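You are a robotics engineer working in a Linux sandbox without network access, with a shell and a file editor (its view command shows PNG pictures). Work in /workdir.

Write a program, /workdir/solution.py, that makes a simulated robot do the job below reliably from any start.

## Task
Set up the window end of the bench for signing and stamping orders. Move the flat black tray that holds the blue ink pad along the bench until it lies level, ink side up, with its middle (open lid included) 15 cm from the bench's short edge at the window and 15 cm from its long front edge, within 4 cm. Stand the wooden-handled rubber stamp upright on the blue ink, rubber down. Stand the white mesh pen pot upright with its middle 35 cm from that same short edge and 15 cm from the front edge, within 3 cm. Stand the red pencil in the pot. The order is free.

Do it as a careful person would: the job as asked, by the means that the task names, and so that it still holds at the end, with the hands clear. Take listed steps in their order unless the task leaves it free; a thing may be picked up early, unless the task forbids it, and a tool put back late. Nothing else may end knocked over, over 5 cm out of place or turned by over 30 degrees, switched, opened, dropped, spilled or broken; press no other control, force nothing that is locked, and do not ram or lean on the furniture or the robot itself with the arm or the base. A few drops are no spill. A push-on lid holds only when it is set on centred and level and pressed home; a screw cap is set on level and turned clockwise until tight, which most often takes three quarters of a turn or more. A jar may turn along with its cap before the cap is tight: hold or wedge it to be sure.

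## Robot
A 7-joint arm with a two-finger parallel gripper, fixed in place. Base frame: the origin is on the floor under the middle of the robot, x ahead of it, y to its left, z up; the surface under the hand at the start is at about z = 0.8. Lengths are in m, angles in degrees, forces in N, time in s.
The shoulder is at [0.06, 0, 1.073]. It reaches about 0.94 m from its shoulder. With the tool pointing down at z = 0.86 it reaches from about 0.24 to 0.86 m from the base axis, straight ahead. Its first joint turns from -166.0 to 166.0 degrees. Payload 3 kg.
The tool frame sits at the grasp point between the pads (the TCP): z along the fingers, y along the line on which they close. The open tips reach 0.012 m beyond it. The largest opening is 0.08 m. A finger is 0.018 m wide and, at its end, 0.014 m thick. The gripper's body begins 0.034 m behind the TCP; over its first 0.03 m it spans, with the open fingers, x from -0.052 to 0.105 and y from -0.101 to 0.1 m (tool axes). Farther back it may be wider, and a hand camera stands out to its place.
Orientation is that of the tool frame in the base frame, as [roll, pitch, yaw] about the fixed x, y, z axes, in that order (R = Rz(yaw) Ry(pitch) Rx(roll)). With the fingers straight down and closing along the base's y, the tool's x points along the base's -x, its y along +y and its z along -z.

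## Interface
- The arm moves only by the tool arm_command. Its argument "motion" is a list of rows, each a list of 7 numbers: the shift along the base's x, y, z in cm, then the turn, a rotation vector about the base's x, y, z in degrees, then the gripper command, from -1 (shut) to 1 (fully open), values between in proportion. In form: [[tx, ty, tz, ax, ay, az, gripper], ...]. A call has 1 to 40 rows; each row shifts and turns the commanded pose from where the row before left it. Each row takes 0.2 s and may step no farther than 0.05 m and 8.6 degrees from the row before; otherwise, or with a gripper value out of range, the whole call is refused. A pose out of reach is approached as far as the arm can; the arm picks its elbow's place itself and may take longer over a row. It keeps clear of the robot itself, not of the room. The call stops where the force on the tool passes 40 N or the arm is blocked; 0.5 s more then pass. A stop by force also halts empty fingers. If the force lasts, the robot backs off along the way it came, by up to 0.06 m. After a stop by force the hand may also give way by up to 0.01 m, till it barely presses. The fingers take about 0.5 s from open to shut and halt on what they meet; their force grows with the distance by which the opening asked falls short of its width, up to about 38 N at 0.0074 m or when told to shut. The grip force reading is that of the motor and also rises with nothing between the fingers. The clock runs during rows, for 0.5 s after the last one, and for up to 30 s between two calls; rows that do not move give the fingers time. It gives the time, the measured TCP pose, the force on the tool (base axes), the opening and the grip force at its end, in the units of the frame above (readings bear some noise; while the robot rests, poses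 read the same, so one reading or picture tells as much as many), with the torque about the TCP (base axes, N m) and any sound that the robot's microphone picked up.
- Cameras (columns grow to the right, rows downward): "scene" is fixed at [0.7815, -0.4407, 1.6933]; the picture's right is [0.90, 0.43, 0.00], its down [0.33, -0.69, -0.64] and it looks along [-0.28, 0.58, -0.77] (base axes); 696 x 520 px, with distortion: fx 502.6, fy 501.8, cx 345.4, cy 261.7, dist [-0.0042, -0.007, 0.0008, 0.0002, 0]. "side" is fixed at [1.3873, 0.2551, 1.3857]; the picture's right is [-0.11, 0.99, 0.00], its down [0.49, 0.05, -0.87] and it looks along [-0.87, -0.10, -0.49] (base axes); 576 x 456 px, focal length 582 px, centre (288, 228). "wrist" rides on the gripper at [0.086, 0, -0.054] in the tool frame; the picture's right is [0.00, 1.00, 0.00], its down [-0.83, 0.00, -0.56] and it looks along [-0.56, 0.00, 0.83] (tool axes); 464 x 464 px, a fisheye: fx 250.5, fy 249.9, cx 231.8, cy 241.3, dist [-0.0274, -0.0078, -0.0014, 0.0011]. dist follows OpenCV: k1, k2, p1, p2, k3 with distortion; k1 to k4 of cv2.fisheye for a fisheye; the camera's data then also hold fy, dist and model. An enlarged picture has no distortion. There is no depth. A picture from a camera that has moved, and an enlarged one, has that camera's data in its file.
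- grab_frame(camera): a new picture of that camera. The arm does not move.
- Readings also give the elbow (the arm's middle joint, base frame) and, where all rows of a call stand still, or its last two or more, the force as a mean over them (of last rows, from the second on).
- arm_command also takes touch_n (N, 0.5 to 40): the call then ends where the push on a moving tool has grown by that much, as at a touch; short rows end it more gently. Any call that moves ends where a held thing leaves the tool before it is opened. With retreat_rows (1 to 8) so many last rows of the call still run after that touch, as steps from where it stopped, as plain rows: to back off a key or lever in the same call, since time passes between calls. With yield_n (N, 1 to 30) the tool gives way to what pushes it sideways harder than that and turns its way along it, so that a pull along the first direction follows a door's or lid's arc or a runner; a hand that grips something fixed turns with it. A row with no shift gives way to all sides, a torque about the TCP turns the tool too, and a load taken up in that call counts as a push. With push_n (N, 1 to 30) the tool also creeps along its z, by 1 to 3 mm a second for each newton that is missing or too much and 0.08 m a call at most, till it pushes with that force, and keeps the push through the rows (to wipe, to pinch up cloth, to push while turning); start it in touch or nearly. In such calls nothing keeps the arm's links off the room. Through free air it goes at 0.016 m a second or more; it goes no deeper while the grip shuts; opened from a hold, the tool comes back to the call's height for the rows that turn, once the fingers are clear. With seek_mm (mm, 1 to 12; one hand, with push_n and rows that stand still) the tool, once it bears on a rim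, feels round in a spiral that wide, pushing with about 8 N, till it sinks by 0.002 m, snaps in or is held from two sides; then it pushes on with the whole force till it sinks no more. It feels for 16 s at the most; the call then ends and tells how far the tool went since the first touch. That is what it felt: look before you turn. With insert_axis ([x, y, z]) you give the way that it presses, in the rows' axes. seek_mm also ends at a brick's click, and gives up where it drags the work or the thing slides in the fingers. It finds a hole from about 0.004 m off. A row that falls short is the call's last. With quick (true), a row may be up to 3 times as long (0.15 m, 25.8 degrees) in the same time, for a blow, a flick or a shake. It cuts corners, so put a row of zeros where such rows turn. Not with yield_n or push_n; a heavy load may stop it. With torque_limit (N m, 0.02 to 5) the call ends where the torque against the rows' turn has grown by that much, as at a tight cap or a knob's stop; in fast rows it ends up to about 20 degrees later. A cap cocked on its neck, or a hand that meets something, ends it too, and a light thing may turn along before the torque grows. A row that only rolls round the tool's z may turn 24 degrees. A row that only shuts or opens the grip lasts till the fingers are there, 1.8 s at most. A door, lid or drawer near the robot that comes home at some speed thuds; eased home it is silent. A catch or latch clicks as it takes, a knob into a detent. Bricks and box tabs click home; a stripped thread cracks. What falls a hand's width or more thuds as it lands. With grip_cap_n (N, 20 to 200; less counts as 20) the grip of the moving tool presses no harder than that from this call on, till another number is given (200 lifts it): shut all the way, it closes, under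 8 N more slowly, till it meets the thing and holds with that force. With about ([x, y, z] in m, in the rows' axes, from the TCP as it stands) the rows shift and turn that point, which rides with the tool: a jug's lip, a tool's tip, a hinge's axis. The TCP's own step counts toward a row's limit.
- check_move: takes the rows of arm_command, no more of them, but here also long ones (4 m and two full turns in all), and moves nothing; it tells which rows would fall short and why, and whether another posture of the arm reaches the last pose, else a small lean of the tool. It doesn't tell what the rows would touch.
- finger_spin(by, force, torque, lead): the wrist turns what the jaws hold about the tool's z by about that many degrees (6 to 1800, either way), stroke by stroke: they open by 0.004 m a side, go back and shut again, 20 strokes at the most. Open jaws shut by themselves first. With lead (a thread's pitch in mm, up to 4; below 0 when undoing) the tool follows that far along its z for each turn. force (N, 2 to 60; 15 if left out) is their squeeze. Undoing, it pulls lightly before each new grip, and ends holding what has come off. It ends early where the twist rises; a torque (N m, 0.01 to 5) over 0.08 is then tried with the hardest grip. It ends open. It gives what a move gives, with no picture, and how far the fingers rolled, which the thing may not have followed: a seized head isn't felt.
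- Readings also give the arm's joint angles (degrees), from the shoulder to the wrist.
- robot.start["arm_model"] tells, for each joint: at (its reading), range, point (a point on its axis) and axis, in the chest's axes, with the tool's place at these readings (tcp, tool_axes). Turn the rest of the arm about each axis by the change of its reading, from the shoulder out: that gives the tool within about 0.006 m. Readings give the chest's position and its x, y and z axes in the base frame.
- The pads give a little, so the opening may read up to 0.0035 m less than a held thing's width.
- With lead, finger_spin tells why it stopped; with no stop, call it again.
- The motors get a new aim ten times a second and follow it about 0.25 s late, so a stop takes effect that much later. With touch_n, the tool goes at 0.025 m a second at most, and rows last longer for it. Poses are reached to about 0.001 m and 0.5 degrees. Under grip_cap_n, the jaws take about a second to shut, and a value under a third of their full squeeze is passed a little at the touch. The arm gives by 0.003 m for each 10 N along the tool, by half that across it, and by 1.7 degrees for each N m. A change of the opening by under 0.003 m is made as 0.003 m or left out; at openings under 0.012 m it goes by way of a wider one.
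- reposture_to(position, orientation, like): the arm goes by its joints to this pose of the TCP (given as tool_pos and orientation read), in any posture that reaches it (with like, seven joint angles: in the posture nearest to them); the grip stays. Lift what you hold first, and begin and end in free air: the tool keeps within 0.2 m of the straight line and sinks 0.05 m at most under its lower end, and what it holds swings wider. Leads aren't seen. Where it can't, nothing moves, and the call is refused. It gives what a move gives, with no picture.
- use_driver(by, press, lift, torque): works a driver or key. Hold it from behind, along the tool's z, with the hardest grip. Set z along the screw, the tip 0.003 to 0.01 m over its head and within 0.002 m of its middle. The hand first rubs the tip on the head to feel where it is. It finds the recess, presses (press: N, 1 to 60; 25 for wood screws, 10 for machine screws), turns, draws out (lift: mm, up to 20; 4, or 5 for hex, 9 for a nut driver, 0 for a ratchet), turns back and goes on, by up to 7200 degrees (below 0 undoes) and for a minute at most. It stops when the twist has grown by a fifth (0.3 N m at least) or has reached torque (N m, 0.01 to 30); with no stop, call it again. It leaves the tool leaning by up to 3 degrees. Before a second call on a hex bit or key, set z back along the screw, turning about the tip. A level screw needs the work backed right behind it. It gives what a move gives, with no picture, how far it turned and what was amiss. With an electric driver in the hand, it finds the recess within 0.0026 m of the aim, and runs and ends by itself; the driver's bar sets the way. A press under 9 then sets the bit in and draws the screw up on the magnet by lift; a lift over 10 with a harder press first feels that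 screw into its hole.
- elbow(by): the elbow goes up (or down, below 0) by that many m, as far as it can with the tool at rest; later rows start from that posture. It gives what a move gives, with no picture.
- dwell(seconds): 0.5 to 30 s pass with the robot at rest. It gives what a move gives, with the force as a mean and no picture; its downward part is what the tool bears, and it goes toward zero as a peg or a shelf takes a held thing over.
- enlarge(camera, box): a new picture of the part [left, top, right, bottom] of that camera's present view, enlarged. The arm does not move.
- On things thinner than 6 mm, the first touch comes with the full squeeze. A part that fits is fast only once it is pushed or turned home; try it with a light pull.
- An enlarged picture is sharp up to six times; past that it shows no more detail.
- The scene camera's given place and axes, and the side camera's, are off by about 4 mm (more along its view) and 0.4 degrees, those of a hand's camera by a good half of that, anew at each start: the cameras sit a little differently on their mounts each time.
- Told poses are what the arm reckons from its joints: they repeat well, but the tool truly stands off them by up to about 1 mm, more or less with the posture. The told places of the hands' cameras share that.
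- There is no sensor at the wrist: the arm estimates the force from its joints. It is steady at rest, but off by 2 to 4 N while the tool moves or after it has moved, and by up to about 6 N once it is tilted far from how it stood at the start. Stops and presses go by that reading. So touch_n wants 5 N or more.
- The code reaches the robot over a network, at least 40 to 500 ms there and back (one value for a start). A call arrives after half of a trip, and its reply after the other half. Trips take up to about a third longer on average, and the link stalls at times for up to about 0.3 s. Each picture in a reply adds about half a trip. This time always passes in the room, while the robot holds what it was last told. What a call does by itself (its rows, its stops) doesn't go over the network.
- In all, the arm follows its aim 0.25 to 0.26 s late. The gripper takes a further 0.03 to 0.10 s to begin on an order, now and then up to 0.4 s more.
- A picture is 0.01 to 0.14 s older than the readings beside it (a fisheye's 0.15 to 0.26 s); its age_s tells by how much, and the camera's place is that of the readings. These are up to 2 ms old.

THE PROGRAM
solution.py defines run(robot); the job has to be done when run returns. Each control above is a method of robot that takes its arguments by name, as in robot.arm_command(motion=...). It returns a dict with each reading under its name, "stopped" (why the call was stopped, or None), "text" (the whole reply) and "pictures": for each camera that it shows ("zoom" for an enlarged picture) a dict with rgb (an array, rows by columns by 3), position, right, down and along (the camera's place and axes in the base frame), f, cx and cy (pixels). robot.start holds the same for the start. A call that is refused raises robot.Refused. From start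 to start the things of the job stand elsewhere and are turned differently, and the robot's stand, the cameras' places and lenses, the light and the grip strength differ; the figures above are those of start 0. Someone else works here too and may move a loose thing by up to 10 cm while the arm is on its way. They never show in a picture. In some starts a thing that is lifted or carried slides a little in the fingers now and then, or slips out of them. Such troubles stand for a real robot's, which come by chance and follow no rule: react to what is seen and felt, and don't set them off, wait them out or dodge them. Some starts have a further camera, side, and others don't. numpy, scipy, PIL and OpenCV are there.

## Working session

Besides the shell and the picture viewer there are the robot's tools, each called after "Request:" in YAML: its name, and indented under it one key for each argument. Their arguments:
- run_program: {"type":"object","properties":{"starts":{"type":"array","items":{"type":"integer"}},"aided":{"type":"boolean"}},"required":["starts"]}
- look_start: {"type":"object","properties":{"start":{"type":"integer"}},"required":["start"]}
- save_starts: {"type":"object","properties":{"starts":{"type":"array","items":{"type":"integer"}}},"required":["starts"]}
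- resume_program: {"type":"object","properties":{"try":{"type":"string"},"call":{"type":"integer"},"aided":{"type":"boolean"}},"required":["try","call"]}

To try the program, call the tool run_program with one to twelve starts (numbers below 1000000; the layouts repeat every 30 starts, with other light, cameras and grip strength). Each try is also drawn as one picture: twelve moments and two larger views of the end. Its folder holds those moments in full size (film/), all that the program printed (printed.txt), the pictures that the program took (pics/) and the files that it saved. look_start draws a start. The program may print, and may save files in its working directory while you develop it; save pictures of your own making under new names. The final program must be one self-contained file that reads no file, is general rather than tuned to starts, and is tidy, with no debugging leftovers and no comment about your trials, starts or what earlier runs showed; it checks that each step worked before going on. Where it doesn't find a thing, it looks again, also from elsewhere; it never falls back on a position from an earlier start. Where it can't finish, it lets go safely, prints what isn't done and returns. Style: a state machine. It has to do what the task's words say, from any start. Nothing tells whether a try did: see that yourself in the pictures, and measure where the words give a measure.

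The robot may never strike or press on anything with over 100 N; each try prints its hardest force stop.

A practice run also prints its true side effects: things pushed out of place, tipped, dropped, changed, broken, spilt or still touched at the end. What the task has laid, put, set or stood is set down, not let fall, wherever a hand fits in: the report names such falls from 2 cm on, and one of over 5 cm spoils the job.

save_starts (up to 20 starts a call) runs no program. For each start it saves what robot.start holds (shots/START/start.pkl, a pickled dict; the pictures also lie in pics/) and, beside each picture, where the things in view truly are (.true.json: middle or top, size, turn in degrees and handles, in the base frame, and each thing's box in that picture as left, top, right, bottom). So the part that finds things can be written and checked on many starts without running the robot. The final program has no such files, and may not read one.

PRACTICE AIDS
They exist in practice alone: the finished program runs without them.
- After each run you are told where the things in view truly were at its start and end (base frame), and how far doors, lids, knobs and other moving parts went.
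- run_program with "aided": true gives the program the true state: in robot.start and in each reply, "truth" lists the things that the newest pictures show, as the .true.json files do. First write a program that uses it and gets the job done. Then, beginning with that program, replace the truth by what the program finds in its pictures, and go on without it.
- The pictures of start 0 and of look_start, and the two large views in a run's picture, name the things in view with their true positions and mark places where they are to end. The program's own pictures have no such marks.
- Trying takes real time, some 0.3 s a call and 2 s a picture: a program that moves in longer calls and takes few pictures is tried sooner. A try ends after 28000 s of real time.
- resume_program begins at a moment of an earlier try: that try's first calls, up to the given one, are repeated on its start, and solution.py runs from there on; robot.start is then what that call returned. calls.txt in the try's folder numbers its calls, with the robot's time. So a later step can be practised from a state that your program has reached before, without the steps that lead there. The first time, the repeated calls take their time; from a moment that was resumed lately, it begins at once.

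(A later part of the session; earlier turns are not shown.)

```bash
cd /workdir/dev && cat p6_plan.py p5_arm.py
```

```text
# ---------------------------------------------------------------- grasps and routes

# opening, shut: the gaps asked before and at the grasp.  held: the gaps that show a good hold.
# lift: the height at which it is carried.  felt: whether the fingers go down to what it lies on.
# beyond: how far below its goal it is let down if no touch is felt.
Handling = namedtuple("Handling", "opening shut held lift felt beyond")
HANDLING = {
    "tray": Handling(0.030, 0.0, (0.0008, 0.007), 0.0, True, 0.0),
    "stamp": Handling(0.055, 0.021, (0.024, 0.036), 0.033, False, 0.025),
    "pot": Handling(0.030, 0.0, (0.0015, 0.010), 0.025, False, 0.025),
    "pencil": Handling(0.060, 0.0, (0.003, 0.010), 0.028, True, 0.001),
}
HOVER, NEAR = 0.11, 0.05                               # how far from a grasp the hand stops to look
ROOMY, TIGHT = 0.011, -0.002                           # the room that a plan should and must have

# A grasp is the tool's pose in the thing's frame as the fingers come down, and once they are shut.
Grasp = namedtuple("Grasp", "pick hold cost")
# A goal is a pose for the thing and the way (a vector) from there to where it is let down from.
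Goal = namedtuple("Goal", "pose approach cost")
# A plan without a route rakes the thing to its goal with open fingers.
Plan = namedtuple("Plan", "cost room grasp goal route")


def tray_grasps():
    """Pinches of the open lid's wall, best with the ink in the camera's view."""
    walls = [((x, y), 90) for x in (-0.054, 0.054) for y in (0.02, 0.036, 0.052)]
    walls += [((x, 0.071), 0) for x in (-0.03, 0, 0.03)]
    for (at, yaw), flip in itertools.product(walls, (0, 180)):
        tool = fingers_down((*at, LID_FLOOR + TIP + 0.001), yaw + flip)
        yield Grasp(tool, tool, 0.15 * (yaw == 0) + 0.1 * (flip == 0) + abs(at[1] - 0.036))


def stamp_grasps():
    """Holds on the knob, deep enough to outlast a small slide; square across it if it lies."""
    for yaw, pitch, roll in itertools.product(range(0, 360, 15), (-90, *range(-45, 46, 15), 90),
                                              (-20, 0, 20)):
        tool = backed(pose(KNOB_Z * UP, x=180 + roll, y=pitch, z=yaw), -0.006 * (abs(pitch) < 45))
        yield Grasp(tool, tool, 0.05 * abs(np.sin(np.radians(yaw * 2))) + (roll / 60) ** 2)


def pot_grasps():
    """Pinches of the rim."""
    for yaw, side, pitch in itertools.product(range(0, 360, 15), (1, -1), (-15, 0, 15)):
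        tool = pose(z=yaw) @ pose((0, side * (POT_RADIUS - 0.002), POT_HEIGHT - 0.014),
                                  x=180, y=pitch)
        yield Grasp(tool, tool, 0.0)


def on_the_wood(lean):
    """The fingers over the pencil's axis, leaning toward x, with their lower edge on the bench."""
    angle = np.radians(abs(lean))
    return pose((0, 0, TIP * np.cos(angle) + 0.009 * np.sin(angle) - PENCIL_RADIUS + 0.0005),
                x=180, y=lean)


def pencil_grasps():
    """Holds near one end, leaning toward the other, and holds that only serve to fetch it out.

    Where room is short the hand comes down off-centre, and the closing fingers draw it in.
    """
    for end, back, lean, flip, aside in itertools.product(
            (0, 180), (0.055, 0.042, 0, -0.05), (0, 12, 22, 32), (0, 180), (0, -0.011, 0.011)):
        if lean < 30 or not aside:
            spot, hand = pose(z=end) @ pose((-back, 0, 0)), on_the_wood(-lean) @ pose(z=flip)
            cost = (min(8 * (0.055 - back), 0.15) + abs(lean - 22) / 300 + flip / 450
                    + 16 * abs(aside))
            yield Grasp(spot @ pose((0, aside, 0)) @ hand, spot @ hand, cost)


def pencil_rakes():
    """The open fingers set down side by side behind the pencil, to draw it toward its y."""
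    for lean, flip, along in itertools.product((0, 15, 30, 42), (0, 180), (0, -0.025, 0.025)):
        angle, spare = np.radians(lean), 0.005
        hand = on_the_wood(lean)
        behind = (0.009 + PENCIL_RADIUS + spare) / np.cos(angle) - hand[2, 3] * np.tan(angle)
        tool = pose((along, -behind, 0), z=90) @ hand @ pose(z=flip)
        yield Grasp(tool, shifted(tool, (0, spare / np.cos(angle), 0)), 4 * abs(along))


GRASPS = {"tray": list(tray_grasps()), "stamp": list(stamp_grasps()),
          "pot": list(pot_grasps()), "pencil": list(pencil_grasps())}
RAKES = list(pencil_rakes())


def crowding(room):
    return np.exp(-np.maximum(room, -0.03) / 0.009)


def hand_tilt(tools):
    return 180 - tilt(tools)


class Planner:
    """Chooses a grasp, a goal and a low route between them that leave the most room."""

    def __init__(self, bench, chain):
        self.bench, self.chain = bench, chain
        self.mishaps = []               # tool poses at which a step failed, to be shunned

    def _rate(self, name, tools, skip):
        """Cost, room and joint angles of opening the hand at poses and coming or going there."""
        cost, room = np.full(len(tools), np.inf), np.full(len(tools), -1.0)
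        joints = np.zeros((len(tools), 7))
        fingers = apply(tools, box_points(finger_boxes(HANDLING[name].opening), 1))
        fit = np.flatnonzero((hand_tilt(tools) < 56) & (fingers[..., 2].min(1) > BENCH_Z))
        if len(fit):
            strain, joints[fit] = self.chain.strain(tools[fit])
            strain = np.maximum(strain, self.chain.strain(backed(tools[fit], HOVER))[0])
            fit, strain = fit[np.isfinite(strain)], strain[np.isfinite(strain)]
        if len(fit):
            room[fit] = np.min([self.bench.hand_room(backed(tools[fit], by), HANDLING[name].opening,
                                                     skip) for by in (0, NEAR)], axis=0)
            cost[fit] = strain + crowding(room[fit]) + (hand_tilt(tools[fit]) / 90) ** 2
        for mishap in self.mishaps:
            cost += 0.3 * (np.abs(tools - mishap).max((1, 2)) < 0.1)
        return cost, room, joints

    def pick(self, name, goals, skip=()):
        """The best plan for taking a thing from where it rests to one of the goals, or None."""
        grasps = GRASPS[name]
        tools = self.bench.things[name] @ np.array([grasp.pick for grasp in grasps])
        cost, room, joints = self._rate(name, tools, (name, *skip))
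        cost += [grasp.cost for grasp in grasps]
        best = [i for i in np.argsort(cost)[:max(16, 300 // len(goals))] if np.isfinite(cost[i])]
        return self._onward(name, goals, skip,
                            [(tools[i], grasps[i], cost[i], room[i], joints[i]) for i in best])

    def carry(self, name, tool, grasp, goals):
        """The best plan for a thing that is already in the hand, or None."""
        joints = self.chain.solve(tool[None])[0][0]
        return self._onward(name, goals, (), [(tool, grasp, 0, 1, joints)])

    def rakes(self):
        """For each side and length of stroke, the best plan for raking the pencil sideways."""
        pencil, skip = self.bench.things["pencil"], ("pencil",)
        for side, stroke in itertools.product((0, 180), (0.05, 0.085)):
            turn = pose(z=side)
            stages = np.array([pencil @ turn @ pose((0, far, 0)) @ turn
                               for far in np.linspace(0, stroke, 4)])
            picks = turn @ np.array([rake.pick for rake in RAKES])
            costs, rooms, _ = zip(*[self._rate("pencil", stage @ picks, skip) for stage in stages])
            cost = np.max(costs, axis=0) + [rake.cost for rake in RAKES]
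            i = np.argmin(cost)
            ends = self.bench.local(apply(stages[-1], corners(*SHAPES["pencil"].boxes[0])))
            room = min(np.min(rooms, axis=0)[i], ends[:, 1].min() - 0.03,
                       self.bench.thing_room("pencil", stages[1:]).min())
            if np.isfinite(cost[i]):
                grasp = Grasp(picks[i], turn @ RAKES[i].hold, RAKES[i].cost)
                yield Plan(cost[i], room, grasp, Goal(stages[-1], 0 * UP, 0), None)

    def _onward(self, name, goals, skip, starts):
        """Pairs starts with goals, and looks for routes for the best pairs that differ enough."""
        pairs = list(itertools.product(starts, goals))
        if not pairs:
            return None
        ends = np.array([goal.pose @ start[1].hold for start, goal in pairs])
        options = []
        for ((tool, grasp, cost, room, joints), goal), end, end_cost, end_room, end_joints in zip(
                pairs, ends, *self._rate(name, ends, (name, *self.bench.riders(name), *skip))):
            if np.isfinite(end_cost):
                turn = Chain.wrist_turn(tool, end, joints, end_joints)
                cost += end_cost + goal.cost + abs(turn) / 900
                draft = Plan(cost, min(room, end_room), grasp, goal, None)
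                options.append((draft, tool, end, turn))
        best, tried = None, []
        for plan, tool, end, turn in sorted(options, key=lambda option: option[0].cost):
            if len(tried) >= 12 or best and plan.cost > best.cost - 0.05:
                break
            mark = np.append([tool, end], turn / 90)
            if all(np.abs(mark - other).max() > 0.4 for other in tried):
                tried.append(mark)
                cost, room, route = self._route(name, tool, plan.grasp.hold,
                                                shifted(end, plan.goal.approach), turn, skip)
                if plan.cost + cost < (best.cost if best else np.inf):
                    best = plan._replace(cost=plan.cost + cost, room=min(plan.room, room),
                                         route=route)
        return best

    @staticmethod
    def _routes(first, last, turn):
        """Ways from first to last, each with its detour: level at first, then rising to tip."""
        way = (last - first)[:3, 3] * [1, 1, 0]
        length = np.linalg.norm(way) + 1e-6
        along = way / length
        if np.abs(spun(first, turn) - last)[:3, :3].max() < 0.5:
            drafts = [(line(first, last, turn, 0.025), [], 0)]
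        else:
            high = shifted(last, -along * min(length, 0.14))
            drafts = []
            for early in (1, 0):
                low = shifted(spun(first, early * turn), along * max(length - 0.24, 0))
                drafts.append((line(first, low, early * turn, 0.025),
                               [line(low, high, (1 - early) * turn, 0.025),
                                line(high, last, step=0.025)], (1 - early) * 0.3))
        bends = [(0, 0.5, 0.5)]
        if length > 0.15:
            bends += [(far, a, b) for far in (0.035, -0.035, 0.07, -0.07, 0.11, -0.11)
                      for a, b in ((0.2, 0.2), (0.5, 0.5), (0.8, 0.8), (0.2, 0.7))]
        for (far, a, b), (level, rest, cost) in itertools.product(bends, drafts):
            if len(level) > 4 or not far:
                share = np.linspace(0, 1, len(level) + 1)[1:]
                aside = np.interp(share, (0, a, b, 1), (0, far, far, 0))
                bent = shifted(level, np.outer(aside, np.cross(UP, along)))
                yield np.concatenate([first[None], bent, *rest]), cost + abs(far)

    def _route(self, name, tool, hold, last, turn, skip):
        """Cost, room and tool poses of the best way for a held thing."""
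        lowest = apply(tool @ np.linalg.inv(hold), box_points(SHAPES[name].boxes, 1))[:, 2].min()
        rise = 0 if name == "tray" else max(BENCH_Z + HANDLING[name].lift - lowest, 0)
        best = np.inf, -1, None
        for route, detour in self._routes(shifted(tool, rise * UP), last, turn):
            if detour < best[0] - 0.1:
                room = self.room_along(name, route, hold, skip)
                cost = (crowding(room).max() + crowding(room).mean()) / 2 + detour
                if name != "tray":
                    across = self.bench.local((route @ np.linalg.inv(hold))[:, :3, 3])[:, 1]
                    cost += 0.8 * ramp(across, 0.16, 0.04).mean()
                if cost < best[0]:
                    best = cost, room.min(), route
        cost, room, route = best
        strain, joints = self.chain.strain(route)
        smooth = np.abs(np.diff(joints, axis=0)).max() < 45
        return cost + strain.max() / 2 if smooth else np.inf, room, route

    @staticmethod
    def lane(name, plan):
        """The low points that hand and thing pass through on a plan's route."""
        things = plan.route @ np.linalg.inv(plan.grasp.hold)
        points = np.concatenate([apply(plan.route, HAND_POINTS),
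                                 apply(things, box_points(SHAPES[name].boxes, 0.02))], axis=1)
        return points[points[..., 2] < BENCH_Z + 0.12]

    def room_along(self, name, route, hold, skip=()):
        """The room for hand and thing along a route; where it starts tight, only a loss counts."""
        things = route @ np.linalg.inv(hold)
        room = self.bench.thing_room(name, things, skip)
        if room[0] < ROOMY:
            gone = np.linalg.norm(things[:, :3, 3] - things[0, :3, 3], axis=1)
            room += (ROOMY + 0.003 - room[0]) * ramp(gone, 0.12, 0.06)
        inside = self.bench.local(things[:, :3, 3])[:, 1]
        inside -= min(inside[0], 0.07) - 0.03
        hand = self.bench.hand_room(route, HANDLING[name].held[1],
                                    (name, *self.bench.riders(name), *skip))
        return np.min([room, inside, hand], axis=0)


# ---------------------------------------------------------------- the arm

OPEN = 0.08
TOUCH_N = 6
GENTLE_GRIP_N, FULL_GRIP_N = 20, 200


class Setback(Exception):
    """A step did not go as planned."""


def fingers_down(at, camera_heading):
    return pose(at, x=180, z=camera_heading)


def backed(tools, by):
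    return shifted(tools, -by * tools[..., :3, 2])


def turn_between(start, end):
    """The shorter turn about the vertical that lines up the closing axes of two tool poses."""
    return wrap(heading(end[:3, 1]) - heading(start[:3, 1]))


def line(start, end, turn=None, step=0.04):
    """The poses after start on a straight way to end, which turns so far about the vertical."""
    turn = turn_between(start, end) if turn is None else turn
    shift = end[:3, 3] - start[:3, 3]
    tip = Rotation.from_matrix((pose(z=-turn) @ end)[:3, :3] @ start[:3, :3].T).as_rotvec()
    count = 1 + int(max(np.linalg.norm(shift) / step,
                        (abs(turn) + np.degrees(np.linalg.norm(tip))) / 7))
    share = np.arange(1, count + 1)[:, None] / count
    turns = Rotation.from_rotvec(share * np.radians(turn) * UP) * Rotation.from_rotvec(share * tip)
    poses = np.tile(np.eye(4), (count, 1, 1))
    poses[:, :3, :3] = turns.as_matrix() @ start[:3, :3]
    poses[:, :3, 3] = start[:3, 3] + share * shift
    return poses


class Chain:
    """The arm's kinematics, solved with the elbow straight above the line to the wrist."""

    def __init__(self, start):
        model = start["arm_model"]
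        chest, origin = np.array(start["chest axes"]), np.array(start["chest position"])
        self.zero, self.limits = np.array(model["at"]), np.array(model["range"])
        self.points = model["point"] @ chest + origin
        self.axes = np.array([unit(axis) for axis in model["axis"] @ chest])
        self.tcp = model["tcp"] @ chest + origin
        self.turned = Rotation.from_matrix((model["tool_axes"] @ chest).T).as_matrix()
        self.shoulder = self.points[0]

    def _forward(self, joints):
        turn, shift = np.tile(np.eye(3), (len(joints), 1, 1)), np.zeros((len(joints), 3))
        axes, points = [], []
        for angles, axis, point in zip((joints - self.zero).T, self.axes, self.points):
            axes.append(turn @ axis)
            points.append(turn @ point + shift)
            turn = turn @ Rotation.from_rotvec(np.outer(angles, axis), degrees=True).as_matrix()
            shift = points[-1] - turn @ point
        return turn @ self.tcp + shift, turn @ self.turned, np.stack(axes, 1), np.stack(points, 1)

    def solve(self, tools):
        """The joint angles for poses, and by how much they miss."""
        places, turns = tools[:, :3, 3], tools[:, :3, :3]
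        joints = np.tile([0.0, 20, 0, 115, 0, 45, 0], (len(tools), 1))
        joints[:, 0] = heading((places - 0.2 * turns[:, :, 2] - self.shoulder).T)
        left = np.swapaxes(self._forward(joints)[1], 1, 2) @ turns
        joints[:, 6] = heading([left[:, 0, 0] + left[:, 1, 1], left[:, 1, 0] - left[:, 0, 1]])
        for _ in range(16):
            tcp, turned, axes, points = self._forward(joints)
            askew = Rotation.from_matrix(turns @ np.swapaxes(turned, 1, 2)).as_rotvec()
            miss = np.concatenate([3 * (places - tcp), askew], 1)
            effect = np.concatenate([3 * np.cross(axes, tcp[:, None] - points), axes], 2)
            effect[:, 2] = 0
            change = effect @ np.linalg.solve(
                np.swapaxes(effect, 1, 2) @ effect + 2e-3 * np.eye(6), miss[..., None])
            change /= np.maximum(1, np.abs(change).max(1, keepdims=True) / 0.35)
            joints += np.degrees(change[..., 0])
        middle = self.limits[6].mean()
        joints[:, 6] = middle + wrap(joints[:, 6] - middle)
        return joints, np.linalg.norm(miss, axis=1)

    def strain(self, tools):
        """How hard poses are on the arm (infinite out of reach), and their joint angles."""
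        joints, miss = self.solve(tools)
        spare = np.minimum(joints - self.limits[:, 0], self.limits[:, 1] - joints)
        cost = (0.8 * ramp(spare[:, 6], 40, 8) ** 2 + 0.4 * ramp(joints[:, 5], 22, 0) ** 2
                + 0.4 * ramp(joints[:, 3], 50, 30) + 0.3 * ramp(np.abs(joints[:, 4]), 50, 100))
        reached = (miss < 0.004) & (spare.min(1) > 6) & (joints[:, 3] > 30)
        return np.where(reached, cost, np.inf), joints

    @staticmethod
    def wrist_turn(start, end, from_joints, to_joints):
        """The turn between two poses that keeps the last joint within its range."""
        change = to_joints - from_joints
        short = turn_between(start, end)
        return short + 360 * np.round((change[0] - change[6] - short) / 360)


class Arm:
    """The robot's controls, in terms of tool poses."""

    def __init__(self, robot):
        self.robot, self.reading, self.chain = robot, robot.start, Chain(robot.start)
        self.grip = 1.0

    @property
    def tool(self):
        roll, pitch, yaw = self.reading["orientation"]
        return pose(self.reading["tool_pos"], x=roll, y=pitch, z=yaw)

    @property
    def gap(self):
        return self.reading["finger_gap"]

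    def _rows(self, poses):
        poses = np.concatenate([self.tool[None], poses])
        turns = Rotation.from_matrix(poses[1:, :3, :3] @ np.swapaxes(poses[:-1, :3, :3], 1, 2))
        return np.column_stack([100 * np.diff(poses[:, :3, 3], axis=0),
                                turns.as_rotvec(degrees=True),
                                np.full(len(turns), self.grip)]).tolist()

    def follow(self, poses, step=0.04, slack=0.008):
        poses = np.concatenate([line(a, b, step=step) for a, b in zip([self.tool, *poses], poses)])
        for first in range(0, len(poses), 40):
            self.reading = self.robot.arm_command(motion=self._rows(poses[first:first + 40]))
            if self.reading["stopped"]:
                raise Setback(self.reading["stopped"])
        if np.linalg.norm(self.tool[:3, 3] - poses[-1, :3, 3]) > slack:
            raise Setback("the arm fell short")

    def move(self, end, turn=None, step=0.04, slack=0.008):
        self.follow(line(self.tool, end, turn, step), slack=slack)

    def feel_to(self, end, step=0.003):
        """Goes slowly toward a pose until something is touched; gives the way that is left."""
        self.reading = self.robot.arm_command(
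            motion=self._rows(line(self.tool, end, step=step)[:40]), touch_n=TOUCH_N)
        return np.linalg.norm(self.tool[:3, 3] - end[:3, 3])

    def back_off(self, by):
        """Draws the fingers straight back, as far as the arm can."""
        self.move(backed(self.tool, by), step=0.02, slack=by)

    def swing_to(self, end):
        """Moves through free air, turning the way that the wrist can."""
        joints = self.chain.solve(np.array([self.tool, end]))[0]
        joints[0, 6] += 360 * np.round((self.reading["joint angles"][6] - joints[0, 6]) / 360)
        self.move(end, Chain.wrist_turn(self.tool, end, *joints), slack=0.05)

    def centre_elbow(self):
        if abs(self.reading["joint angles"][2]) > 25:
            joints = self.chain.solve(self.tool[None])[0][0]
            self.reading = self.robot.reposture_to(
                position=self.reading["tool_pos"], orientation=self.reading["orientation"],
                like=joints.tolist())

    def open_to(self, width, force=FULL_GRIP_N):
        self.grip = width / 0.04 - 1
        self.reading = self.robot.arm_command(motion=[[0, 0, 0, 0, 0, 0, self.grip]],
                                              grip_cap_n=force)

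    def picture(self, camera="wrist"):
        self.reading = self.robot.dwell(seconds=0.5)
        return self.as_picture(self.robot.grab_frame(camera=camera), camera)

    def as_picture(self, reply, camera):
        data = reply["pictures"][camera]
        return Picture(data, self.tool, self.gap) if camera == "wrist" else Picture(data)
```

Request:
run_program:
  starts: [38,39,42,43,44,45,46,48,49]
  aided: true

```text
start 38: the program ran to its end; ended at 440 s after 250 calls; force stops 0; side effects: none; picture: runs/022_start38/film.png
truly, at the start (base frame, m): ink pad middle [0.439, 0.27, 0.808], turned 131.0 degrees; bench left end top [0.29, 0.559, 0.8], turned -45.0 degrees; rubber stamp middle [0.634, 0.306, 0.839], turned -169.0 degrees; ink pad top [0.466, 0.293, 0.814], turned 131.0 degrees; pen pot middle [0.801, 0.077, 0.849], turned 130.0 degrees; pencil middle [0.865, -0.008, 0.804], turned -127.0 degrees
truly, at the end (base frame, m): ink pad middle [0.227, 0.598, 0.808], turned 45.0 degrees; bench left end top [0.29, 0.559, 0.8], turned -45.0 degrees; rubber stamp middle [0.252, 0.573, 0.853], turned -135.0 degrees; ink pad top [0.252, 0.573, 0.814], turned 45.0 degrees; pen pot middle [0.367, 0.457, 0.849], turned 127.0 degrees; pencil middle [0.379, 0.446, 0.876], turned -39.0 degrees; measuring jug middle [0.403, 0.827, 0.872], turned 155.0 degrees; wooden clapper middle [0.552, 0.792, 0.822], turned 48.0 degrees
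truly, parts that move: water mist bottle trigger turns from 0 (shut) to 20 (open) degrees: -0 at the start, -0 to -0 on the way, -0 at the end; spray button slides from 0 (shut) to 5 (open) mm: -0 at the start, -0 to -0 on the way, -0 at the end; steam burst button slides from 0 (shut) to 5 (open) mm: -0 at the start, -0 to -0 on the way, -0 at the end
Done.
END t 439.0 tries {'tray': 2, 'stamp': 1, 'pot': 4, 'pencil': 3} cpu 27

start 39: the program ran to its end; ended at 371 s after 234 calls; force stops 0; side effects: none; picture: runs/022_start39/film.png
truly, at the start (base frame, m): ink pad middle [0.531, 0.204, 0.808], turned -67.0 degrees; bench left end top [0.36, 0.488, 0.8], turned -45.0 degrees; rubber stamp middle [0.462, 0.528, 0.839], turned -43.0 degrees; ink pad top [0.498, 0.19, 0.814], turned -67.0 degrees; pen pot middle [0.66, 0.081, 0.849], turned -56.0 degrees; pencil middle [0.723, -0.016, 0.804], turned -150.0 degrees
truly, at the end (base frame, m): ink pad middle [0.284, 0.526, 0.808], turned -105.0 degrees; bench left end top [0.36, 0.488, 0.8], turned -45.0 degrees; rubber stamp middle [0.251, 0.537, 0.853], turned -106.0 degrees; ink pad top [0.249, 0.535, 0.814], turned -105.0 degrees; pen pot middle [0.429, 0.383, 0.849], turned -40.0 degrees; pencil middle [0.421, 0.395, 0.875], turned -62.0 degrees; measuring jug middle [0.473, 0.757, 0.872], turned 155.0 degrees; wooden clapper middle [0.622, 0.721, 0.822], turned 48.0 degrees
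truly, parts that move: water mist bottle trigger turns from 0 (shut) to 20 (open) degrees: -0 at the start, -0 to -0 on the way, -0 at the end
Done.
END t 370.5 tries {'tray': 2, 'stamp': 3, 'pot': 3, 'pencil': 1} cpu 28

start 42: the program ran to its end; ended at 329 s after 228 calls; force stops 0; side effects: none; picture: runs/022_start42/film.png
truly, at the start (base frame, m): ink pad middle [0.572, 0.297, 0.808], turned 54.0 degrees; bench left end top [0.361, 0.488, 0.8], turned -45.0 degrees; rubber stamp middle [0.44, 0.26, 0.839], turned -90.0 degrees; ink pad top [0.601, 0.276, 0.814], turned 54.0 degrees; pen pot middle [0.655, 0.047, 0.849], turned 6.0 degrees; pencil middle [0.804, -0.011, 0.804], turned 94.0 degrees
truly, at the end (base frame, m): ink pad middle [0.293, 0.526, 0.808], turned 60.0 degrees; bench left end top [0.361, 0.488, 0.8], turned -45.0 degrees; rubber stamp middle [0.325, 0.51, 0.853], turned -127.0 degrees; ink pad top [0.324, 0.508, 0.814], turned 60.0 degrees; pen pot middle [0.436, 0.388, 0.849], turned -15.0 degrees; pencil middle [0.425, 0.399, 0.876], turned 135.0 degrees; measuring jug middle [0.474, 0.757, 0.872], turned 155.0 degrees; wooden clapper middle [0.622, 0.721, 0.822], turned 48.0 degrees
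truly, parts that move: water mist bottle trigger turns from 0 (shut) to 20 (open) degrees: -0 at the start, -0 to -0 on the way, -0 at the end
Done.
END t 328.7 tries {'stamp': 1, 'tray': 1, 'pot': 4, 'pencil': 2} cpu 38

start 43: the program ran to its end; ended at 380 s after 211 calls; force stops 0; side effects: none; picture: runs/022_start43/film.png
truly, at the start (base frame, m): ink pad middle [0.501, 0.275, 0.808], turned 154.0 degrees; bench left end top [0.325, 0.594, 0.8], turned -45.0 degrees; rubber stamp middle [0.459, 0.439, 0.839], turned 174.0 degrees; ink pad top [0.517, 0.308, 0.814], turned 154.0 degrees; pen pot middle [0.702, 0.292, 0.849], turned 132.0 degrees; pencil middle [0.943, 0.014, 0.804], turned 76.0 degrees
truly, at the end (base frame, m): ink pad middle [0.252, 0.632, 0.808], turned 150.0 degrees; bench left end top [0.325, 0.594, 0.8], turned -45.0 degrees; rubber stamp middle [0.265, 0.662, 0.853], turned 147.0 degrees; ink pad top [0.27, 0.663, 0.814], turned 150.0 degrees; pen pot middle [0.393, 0.493, 0.849], turned 135.0 degrees; pencil middle [0.403, 0.482, 0.875], turned 140.0 degrees; measuring jug middle [0.438, 0.863, 0.872], turned 155.0 degrees; wooden clapper middle [0.587, 0.828, 0.822], turned 48.0 degrees
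truly, parts that move: water mist bottle trigger turns from 0 (shut) to 20 (open) degrees: -0 at the start, -0 to -0 on the way, -0 at the end
Done.
END t 379.5 tries {'stamp': 3, 'tray': 1, 'pot': 1, 'pencil': 2} cpu 32

start 44: the program ran to its end; ended at 455 s after 318 calls; force stops 0; side effects: stamp tipped; picture: runs/022_start44/film.png
truly, at the start (base frame, m): ink pad middle [0.518, 0.18, 0.808], turned 21.0 degrees; bench left end top [0.325, 0.523, 0.8], turned -45.0 degrees; rubber stamp middle [0.525, 0.457, 0.839], turned 146.0 degrees; ink pad top [0.532, 0.147, 0.814], turned 21.0 degrees; pen pot middle [0.758, 0.047, 0.849], turned -22.0 degrees; pencil middle [0.792, -0.055, 0.804], turned -152.0 degrees
truly, at the end (base frame, m): ink pad middle [0.255, 0.57, 0.808], turned 75.0 degrees; bench left end top [0.325, 0.523, 0.8], turned -45.0 degrees; rubber stamp middle [0.536, 0.46, 0.816], turned 120.0 degrees; ink pad top [0.29, 0.561, 0.814], turned 75.0 degrees; pen pot middle [0.39, 0.43, 0.849], turned -15.0 degrees; pencil middle [0.383, 0.444, 0.876], turned 123.0 degrees; measuring jug middle [0.438, 0.792, 0.872], turned 155.0 degrees; wooden clapper middle [0.587, 0.757, 0.822], turned 48.0 degrees
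truly, parts that move: water mist bottle trigger turns from 0 (shut) to 20 (open) degrees: -0 at the start, -0 to -0 on the way, -0 at the end
Not done: the stamp is not standing on the ink.
END t 454.8 tries {'tray': 1, 'stamp': 12, 'pot': 2, 'pencil': 5} cpu 47

start 45: the program ran to its end; ended at 283 s after 207 calls; force stops 0; side effects: none; picture: runs/022_start45/film.png
truly, at the start (base frame, m): ink pad middle [0.586, 0.174, 0.808], turned -45.0 degrees; bench left end top [0.361, 0.559, 0.8], turned -45.0 degrees; rubber stamp middle [0.511, 0.409, 0.839], turned -104.0 degrees; ink pad top [0.561, 0.149, 0.814], turned -45.0 degrees; pen pot middle [0.866, 0.016, 0.849], turned 47.0 degrees; pencil middle [0.817, -0.047, 0.804], turned -33.0 degrees
truly, at the end (base frame, m): ink pad middle [0.289, 0.604, 0.808], turned -45.0 degrees; bench left end top [0.361, 0.559, 0.8], turned -45.0 degrees; rubber stamp middle [0.263, 0.581, 0.853], turned -43.0 degrees; ink pad top [0.264, 0.579, 0.814], turned -45.0 degrees; pen pot middle [0.427, 0.462, 0.849], turned 47.0 degrees; pencil middle [0.417, 0.473, 0.875], turned -42.0 degrees; measuring jug middle [0.474, 0.827, 0.872], turned 155.0 degrees; wooden clapper middle [0.622, 0.792, 0.822], turned 48.0 degrees
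truly, parts that move: water mist bottle trigger turns from 0 (shut) to 20 (open) degrees: -0 at the start, -0 to -0 on the way, -0 at the end
Done.
END t 282.4 tries {'stamp': 2, 'tray': 1, 'pot': 1, 'pencil': 1} cpu 31

start 46: the program ran to its end; ended at 363 s after 237 calls; force stops 0; side effects: none; picture: runs/022_start46/film.png
truly, at the start (base frame, m): ink pad middle [0.585, 0.235, 0.808], turned -36.0 degrees; bench left end top [0.325, 0.523, 0.8], turned -45.0 degrees; rubber stamp middle [0.456, 0.544, 0.839], turned -78.0 degrees; ink pad top [0.564, 0.205, 0.814], turned -36.0 degrees; pen pot middle [0.665, 0.124, 0.849], turned 34.0 degrees; pencil middle [0.777, 0.006, 0.804], turned -36.0 degrees
truly, at the end (base frame, m): ink pad middle [0.246, 0.566, 0.808], turned 60.0 degrees; bench left end top [0.325, 0.523, 0.8], turned -45.0 degrees; rubber stamp middle [0.279, 0.548, 0.853], turned -120.0 degrees; ink pad top [0.277, 0.548, 0.814], turned 60.0 degrees; pen pot middle [0.39, 0.421, 0.849], turned 31.0 degrees; pencil middle [0.38, 0.432, 0.875], turned -44.0 degrees; measuring jug middle [0.438, 0.792, 0.872], turned 155.0 degrees; wooden clapper middle [0.587, 0.757, 0.822], turned 48.0 degrees
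truly, parts that move: water mist bottle trigger turns from 0 (shut) to 20 (open) degrees: -0 at the start, -0 to -0 on the way, -0 at the end
Not done: the ink tray is not at its place; the stamp is not standing on the ink.
END t 362.6 tries {'tray': 12, 'stamp': 1, 'pot': 1, 'pencil': 1} cpu 30

start 48: the program ran to its end; ended at 259 s after 176 calls; force stops 0; side effects: none; picture: runs/022_start48/film.png
truly, at the start (base frame, m): ink pad middle [0.45, 0.296, 0.808], turned -3.0 degrees; bench left end top [0.29, 0.559, 0.8], turned -45.0 degrees; rubber stamp middle [0.494, 0.544, 0.839], turned 139.0 degrees; ink pad top [0.449, 0.26, 0.814], turned -3.0 degrees; pen pot middle [0.588, 0.184, 0.849], turned 78.0 degrees; pencil middle [0.689, 0.057, 0.804], turned 98.0 degrees
truly, at the end (base frame, m): ink pad middle [0.221, 0.599, 0.808], turned -45.0 degrees; bench left end top [0.29, 0.559, 0.8], turned -45.0 degrees; rubber stamp middle [0.198, 0.575, 0.853], turned -48.0 degrees; ink pad top [0.195, 0.574, 0.814], turned -45.0 degrees; pen pot middle [0.362, 0.457, 0.849], turned 79.0 degrees; pencil middle [0.353, 0.471, 0.876], turned 119.0 degrees; measuring jug middle [0.403, 0.827, 0.872], turned 155.0 degrees; wooden clapper middle [0.552, 0.792, 0.822], turned 48.0 degrees
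truly, parts that move: water mist bottle trigger turns from 0 (shut) to 20 (open) degrees: -0 at the start, -0 to -0 on the way, -0 at the end
Done.
END t 258.8 tries {'tray': 1, 'stamp': 1, 'pot': 1, 'pencil': 1} cpu 27

start 49: the program ran to its end; ended at 266 s after 186 calls; force stops 0; side effects: none; picture: runs/022_start49/film.png
truly, at the start (base frame, m): ink pad middle [0.493, 0.278, 0.808], turned -125.0 degrees; bench left end top [0.29, 0.488, 0.8], turned -45.0 degrees; rubber stamp middle [0.429, 0.446, 0.839], turned -57.0 degrees; ink pad top [0.463, 0.299, 0.814], turned -125.0 degrees; pen pot middle [0.634, -0.02, 0.849], turned 124.0 degrees; pencil middle [0.838, -0.125, 0.804], turned 139.0 degrees
truly, at the end (base frame, m): ink pad middle [0.219, 0.527, 0.808], turned -90.0 degrees; bench left end top [0.29, 0.488, 0.8], turned -45.0 degrees; rubber stamp middle [0.184, 0.527, 0.853], turned -91.0 degrees; ink pad top [0.183, 0.527, 0.814], turned -90.0 degrees; pen pot middle [0.362, 0.386, 0.849], turned 122.0 degrees; pencil middle [0.347, 0.393, 0.876], turned 143.0 degrees; measuring jug middle [0.403, 0.757, 0.872], turned 155.0 degrees; wooden clapper middle [0.551, 0.721, 0.822], turned 48.0 degrees
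truly, parts that move: water mist bottle trigger turns from 0 (shut) to 20 (open) degrees: -0 at the start, -0 to -0 on the way, -0 at the end; spray button slides from 0 (shut) to 5 (open) mm: -0 at the start, -0 to -0 on the way, -0 at the end; steam burst button slides from 0 (shut) to 5 (open) mm: -0 at the start, -0 to -0 on the way, -0 at the end; steam slider slides from 0 (shut) to 12 (open) mm: 0 at the start, 0 to 0 on the way, 0 at the end
Done.
END t 265.8 tries {'tray': 1, 'stamp': 1, 'pot': 2, 'pencil': 1} cpu 24
```

```bash
cd /workdir/dev && cat debug.py && ls ../runs/022_start44 && grep -v '^ *$' ../runs/022_start44/dbg.txt | cut -c1-220 | head -150
```

```text
import pickle as _pk, time as _tm
_NM={'tray':'ink pad','stamp':'rubber stamp','pot':'pen pot','pencil':'pencil'}
_LOG=[]; _J={}; _print=print; _TXT=[]
def print(*a):
    t=' '.join(map(str,a)); _TXT.append(t)
    if t.startswith(('Done','Not done','END')): _print(t)
class _Robot:
    def __init__(s,r): s.r=r; s.start=r.start; s.Refused=r.Refused; s.n=0; s.truth={}; s.keep(r.start,'start')
    def keep(s,x,name):
        for t in x.get('truth',[]) or []:
            if 'centre' in t: s.truth[t['name']]=dict(t,n=s.n)
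        if x.get('pictures'):
            j=_J.get('job')
            _LOG.append(dict(n=s.n,state=_J.get('state'),name=j and j.name,truth=x.get('truth'),tool=j and j.arm.tool,gap=j and j.arm.gap,cams={c:{k:v for k,v in p.items() if k!='rgb'} for c,p in x['pictures'].items()},
               things=j and j.bench and dict(j.bench.things),frame=j and j.bench and j.bench.frame,grasp=j and j.plan and j.plan.grasp.hold))
    def __getattr__(s,k):
        f=getattr(s.r,k)
        def g(**a):
            s.n+=1; x=f(**a); s.keep(x,k)
            if k=='reposture_to' or x.get('stopped') and 'touch_n' not in a: print('    ',s.n,k,x.get('stopped'),x['joint angles'])
            if x.get('text') and 'sound' in x['text'].lower(): print('    ',s.n,[l for l in x['text'].split('\n') if 'sound' in l.lower()])
            return x
        return g
def _err(name,p):
    r=_J['robot']; t=r.truth.get(_NM[name])
    if not t or t['n']!=r.n: return ''
    c=apply(p,np.array([[0,0,dict(tray=.008,stamp=.039,pot=.049,pencil=0)[name]]]))[0]
    return f" err {np.round((c-t['centre'])*1000).astype(int).tolist()}"
def _wrap():
    fe=globals()['find_edge']
    def f(*a):
        r=fe(*a); print(f'   edge {r[0]:.3f} n{len(a[0])}'); return r
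    globals()['find_edge']=f
    sh=Bench.shift
    def g(s,name,p):
        sh(s,name,p)
        if _J['state']=='carry': print(f'   held gap {_J["job"].arm.gap:.4f} nominal{_err(name,p)}')
    Bench.shift=g
    nt=Bench.note
    def h(s,name,p):
        old=s.things.get(name); nt(s,name,p)
        if old is None or moved(name,old,p)>0.008: print(f'   {name} at {s.local(p[:3,3]).round(3).tolist()} tilt {tilt(p):.0f}{_err(name,p)}')
    Bench.note=h
    ft=Arm.feel_to
    def k(s,e,*a):
        r=ft(s,e,*a); print(f'   feel left {r*1000:.1f} z {s.tool[2,3]:.4f} f {s.reading["wrist_force"]}'); return r
    Arm.feel_to=k
    import functools
    for n in 'find_bench survey choose search inspect make_plan approach rake grasp carry place review recover check finish'.split():
        def w(fn):
            @functools.wraps(fn)
            def m(s):
                _J['state']=fn.__name__; t=_tm.process_time()
                if fn.__name__ not in('choose','carry'): print(f"{_J['robot'].n} {fn.__name__} {s.name} t={s.arm.reading['t']:.0f} j={np.round(s.arm.reading['joint angles']).astype(int).tolist()}")
                r=fn(s)
                if fn.__name__=='make_plan': p=s.plan; print(f'   plan {s.name} cost {p.cost:.2f} room {p.room*1000:.0f} to {s.bench.local(p.goal.pose[:3,3]).round(2).tolist()} tilt {hand_tilt(s.bench.things[s.name]@p.grasp.pick):.0f}/{hand_tilt(p.goal.pose@p.grasp.hold):.0f} n {'RAKE' if p.route is None else len(p.route)} cpu {_tm.process_time()-t:.1f}')
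                return r
            return m
        setattr(Job,n,w(getattr(Job,n)))
def run(robot):
    if 'job' not in _J: _wrap()
    _LOG.clear(); _J.clear(); r=_J['robot']=_Robot(robot); j=_J['job']=Job(r)
    try: j.run()
    finally:
        _pk.dump(dict(log=_LOG,frame=j.bench and j.bench.frame,things=j.bench and j.bench.things,free=j.bench and np.packbits(j.bench.free)),open('log.pkl','wb'))
        print('END t',j.arm.reading['t'],'tries',dict(j.tries),'cpu',round(_tm.process_time()))
        open('dbg.txt','w').write('\n'.join(_TXT)+'\n'); _TXT.clear()
calls.txt
dbg.txt
film
film.png
log.pkl
pics
printed.txt
solution.py
0 find_bench None t=0 j=[20, -13, 0, 116, 0, 78, 20]
   edge 0.228 n5
     13 reposture_to None [63.7, -11.5, 2.6, 127.3, 0.7, 64.5, 21.2]
   edge 0.189 n3
   edge 0.000 n3
   edge 0.182 n3
   edge 0.216 n3
   tray at [0.614, 0.066, 0.0] tilt 0 err [2, 1, 0]
   stamp at [0.418, 0.268, 0.0] tilt 0 err [1, 6, 0]
   pot at [0.883, 0.145, 0.0] tilt 0 err [6, -2, 0]
   pencil at [0.98, 0.091, 0.004] tilt 0 err [1, -8, 0]
18 survey None t=21 j=[60, 0, 0, 109, 0, 70, 16]
   pencil at [0.975, 0.099, 0.004] tilt 0 err [4, 1, 0]
30 inspect tray t=38 j=[12, 25, -14, 84, 6, 72, -13]
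33 make_plan tray t=42 j=[25, -6, -4, 134, 0, 53, 0]
   plan tray cost 0.10 room 30 to [0.15, 0.15, 0.0] tilt 0/0 n 18 cpu 0.4
33 approach tray t=42 j=[25, -6, -4, 134, 0, 53, 0]
41 grasp tray t=53 j=[33, 5, -7, 149, 1, 27, -86]
   feel left 5.7 z 0.8167 f [-0.4, -0.5, 1.8]
   held gap 0.0022 nominal err [0, 1, 1]
   held gap 0.0022 nominal err [0, 1, 1]
   held gap 0.0022 nominal err [-1, 1, 0]
55 place tray t=71 j=[63, 25, 10, 127, -9, 28, -85]
57 review tray t=74 j=[60, 12, 15, 127, -4, 42, -88]
   tray at [0.151, 0.152, 0.0] tilt 0 err [1, 1, 0]
60 inspect stamp t=76 j=[60, 12, 15, 127, -4, 42, -88]
64 make_plan stamp t=83 j=[51, 21, -7, 98, 3, 61, -2]
   plan stamp cost 0.67 room 12 to [0.38, 0.22, 0.0] tilt 25/25 n 4 cpu 2.8
64 approach stamp t=83 j=[51, 21, -7, 98, 3, 61, -2]
72 grasp stamp t=93 j=[59, 24, -13, 119, -32, 22, 20]
   feel left 0.4 z 0.8565 f [-1.0, 1.8, 0.2]
   held gap 0.0303 nominal err [2, 3, 0]
     80 arm_command stopped in row 4: the held thing left the tool; the commanded pose is now the measured one [65.0, 22.2, -16.7, 123.5, -34.6, 21.7, 26.8]
carry (stamp): stopped in row 4: the held thing left the tool; the commanded pose is now the measured one
80 recover stamp t=104 j=[65, 22, -17, 124, -35, 22, 27]
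83 review stamp t=107 j=[66, 13, -15, 127, -34, 28, 26]
   stamp at [0.417, 0.236, 0.016] tilt 90 err [0, 0, 0]
90 inspect stamp t=113 j=[56, 13, -8, 108, 2, 59, 2]
93 make_plan stamp t=116 j=[53, 16, -9, 106, 3, 59, -2]
make_plan (stamp): there is no room to take it
96 recover stamp t=121 j=[33, 20, -22, 89, 7, 72, -34]
97 inspect stamp t=122 j=[33, 20, -22, 89, 7, 72, -34]
100 make_plan stamp t=126 j=[52, 16, -8, 106, 3, 58, -2]
make_plan (stamp): there is no room to take it
103 recover stamp t=132 j=[11, 37, -23, 63, 14, 82, -54]
104 inspect stamp t=132 j=[11, 37, -23, 63, 14, 82, -54]
107 make_plan stamp t=137 j=[54, 16, -10, 106, 3, 59, -2]
make_plan (stamp): there is no room to take it
110 recover stamp t=142 j=[66, -6, -2, 122, 0, 64, 90]
111 inspect stamp t=144 j=[66, -6, -2, 122, 0, 64, 90]
114 make_plan stamp t=148 j=[56, 16, -12, 106, 3, 59, -2]
make_plan (stamp): there is no room to take it
117 recover stamp t=153 j=[52, -11, -15, 126, -3, 64, 63]
118 inspect stamp t=154 j=[52, -11, -15, 126, -3, 64, 63]
121 make_plan stamp t=158 j=[56, 16, -12, 105, 3, 59, -2]
     123 reposture_to None [11.9, 6.0, -1.5, 106.6, 0.4, 67.4, 35.6]
make_plan (stamp): there is no room to take it
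125 recover stamp t=165 j=[12, 6, -2, 107, 0, 68, 36]
126 inspect pot t=167 j=[12, 6, -2, 107, 0, 68, 36]
129 make_plan pot t=169 j=[5, 30, -1, 84, 1, 66, 0]
   plan pot cost 0.09 room 38 to [0.35, 0.15, 0.0] tilt 0/0 n 23 cpu 0.5
129 approach pot t=169 j=[5, 30, -1, 84, 1, 66, 0]
approach (pot): it is not under the hand
137 recover pot t=180 j=[-8, 29, 13, 100, -8, 52, -97]
139 inspect pot t=182 j=[-8, 28, 14, 99, -7, 54, -97]
143 make_plan pot t=188 j=[4, 30, 0, 84, 0, 66, 0]
   plan pot cost 0.10 room 38 to [0.35, 0.15, 0.0] tilt 0/0 n 23 cpu 0.4
143 approach pot t=188 j=[4, 30, 0, 84, 0, 66, 0]
151 grasp pot t=199 j=[-11, 30, 16, 99, -9, 53, -112]
   feel left 0.5 z 0.8843 f [0.8, 0.9, 0.8]
   held gap 0.0037 nominal err [2, 1, 1]
   held gap 0.0029 nominal err [3, 0, 6]
   held gap 0.0029 nominal err [3, 0, 6]
   held gap 0.0029 nominal err [3, 0, 6]
167 place pot t=218 j=[18, 9, 35, 136, -9, 37, -60]
   feel left 0.8 z 0.8916 f [-0.1, -0.6, -0.1]
   feel left 31.7 z 0.8907 f [-0.6, 0.9, 1.5]
171 review pot t=225 j=[17, -2, 37, 132, 2, 50, -68]
   pot at [0.345, 0.151, 0.0] tilt 0 err [1, 3, 0]
174 inspect pencil t=227 j=[17, -3, 37, 132, 2, 50, -68]
     176 reposture_to None [41.0, -2.9, 12.8, 131.4, 0.4, 51.5, -66.2]
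179 make_plan pencil t=236 j=[7, 37, -15, 74, 10, 70, -5]
   plan pencil cost 1.59 room 23 to [0.35, 0.16, 0.08] tilt 32/34 n 42 cpu 0.9
179 approach pencil t=236 j=[7, 37, -15, 74, 10, 70, -5]
     181 reposture_to None [-36.9, 22.9, 31.3, 100.4, -13.7, 60.2, -208.4]
188 grasp pencil t=251 j=[-61, 51, 50, 113, -46, 13, -195]
   feel left 5.7 z 0.8155 f [-1.2, 0.5, 1.3]
   held gap 0.0061 nominal err [7, 4, 0]
carry (pencil): the arm fell short
196 recover pencil t=264 j=[-65, 99, 85, 96, -85, 57, -209]
   feel left 72.1 z 0.8157 f [-0.5, -0.4, 1.4]
200 review pencil t=271 j=[-75, 99, 92, 104, -84, 65, -209]
   pencil at [0.904, 0.164, 0.004] tilt 0 err [-2, 0, 0]
203 inspect pencil t=272 j=[-75, 99, 92, 104, -84, 65, -209]
     205 reposture_to None [2.4, 25.3, -7.4, 92.7, 3.8, 62.3, 118.8]
208 make_plan pencil t=288 j=[-5, 36, 12, 74, -8, 70, 4]
   plan pencil cost 1.61 room 24 to [0.33, 0.15, 0.08] tilt 22/44 n 52 cpu 0.6
208 approach pencil t=288 j=[-5, 36, 12, 74, -8, 70, 4]
216 grasp pencil t=300 j=[-4, 36, 2, 101, 32, 35, 97]
   feel left 6.0 z 0.8150 f [0.0, -0.2, 2.4]
   held gap 0.0061 nominal err [3, 5, 0]
   held gap 0.0061 nominal err [-1, 6, 1]
   held gap 0.0061 nominal err [-5, 2, 0]
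   held gap 0.0061 nominal err [-4, -3, 0]
   held gap 0.0061 nominal err [0, -5, 0]
     236 arm_command stopped in row 3: the held thing left the tool; the commanded pose is now the measured one [8.2, 28.9, 27.9, 117.7, -43.9, 53.6, -38.9]
carry (pencil): stopped in row 3: the held thing left the tool; the commanded pose is now the measured one
236 recover pencil t=326 j=[8, 29, 28, 118, -44, 54, -39]
239 review pencil t=329 j=[9, 20, 33, 114, -34, 64, -44]
   pencil at [0.613, 0.121, 0.004] tilt 0 err [0, -2, 0]
242 inspect pencil t=331 j=[9, 20, 33, 114, -34, 64, -44]
     244 reposture_to None [32.9, 6.9, 1.2, 119.2, -0.1, 53.6, -70.9]
247 make_plan pencil t=339 j=[29, 2, -5, 124, 1, 54, 0]
   plan pencil cost 1.04 room 20 to [0.33, 0.15, 0.08] tilt 22/44 n 21 cpu 0.2
247 approach pencil t=339 j=[29, 2, -5, 124, 1, 54, 0]
255 grasp pencil t=350 j=[39, 27, -3, 114, -22, 53, -45]
   feel left 5.6 z 0.8149 f [-2.0, -1.4, 1.3]
   held gap 0.0057 nominal err [0, -6, 0]
   held gap 0.0057 nominal err [2, -6, 0]
   held gap 0.0057 nominal err [1, -2, -6]
268 place pencil t=369 j=[23, 0, 25, 127, 56, 53, -108]
   feel left 0.5 z 0.9976 f [-1.3, -0.6, 0.6]
   feel left 0.7 z 0.9472 f [-0.1, 1.3, 0.1]
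   feel left 0.9 z 0.9388 f [0.2, 0.0, 0.9]
273 review pencil t=384 j=[16, 1, 19, 130, 54, 58, -118]
   pencil at [0.329, 0.154, 0.076] tilt 54 err [0, 1, 0]
276 inspect stamp t=387 j=[16, 1, 20, 131, 54, 58, -118]
279 make_plan stamp t=394 j=[29, 16, 18, 105, -6, 59, 4]
make_plan (stamp): there is no room to take it
282 recover stamp t=401 j=[-3, 36, -7, 63, 4, 81, 16]
283 inspect stamp t=403 j=[-3, 36, -7, 63, 4, 81, 16]
   pencil at [0.325, 0.153, 0.073] tilt 51 err [-4, 4, -3]
286 make_plan stamp t=408 j=[28, 16, 19, 106, -6, 59, 4]
     288 reposture_to None [52.7, 6.9, 9.0, 105.6, -0.9, 67.6, 17.3]
   pencil at [0.334, 0.151, 0.078] tilt 57 err [1, -4, 2]
make_plan (stamp): there is no room to take it
290 recover stamp t=414 j=[53, 7, 9, 106, -1, 68, 17]
291 inspect stamp t=415 j=[53, 7, 9, 106, -1, 68, 17]
   pencil at [0.328, 0.153, 0.075] tilt 54 err [-2, 1, -1]
294 make_plan stamp t=418 j=[42, 16, 3, 106, -1, 59, 1]
make_plan (stamp): there is no room to take it
297 recover stamp t=422 j=[36, 3, 0, 110, 0, 67, -8]
298 inspect stamp t=424 j=[36, 3, 0, 110, 0, 67, -8]
301 make_plan stamp t=426 j=[41, 16, 4, 105, -1, 59, 1]
make_plan (stamp): there is no room to take it
304 recover stamp t=432 j=[23, 18, -10, 90, 3, 72, -32]
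305 inspect stamp t=433 j=[23, 18, -10, 90, 3, 72, -32]
   pencil at [0.324, 0.153, 0.07] tilt 48 err [-5, 4, -6]
308 make_plan stamp t=437 j=[42, 16, 3, 105, -1, 59, 1]
make_plan (stamp): there is no room to take it
```

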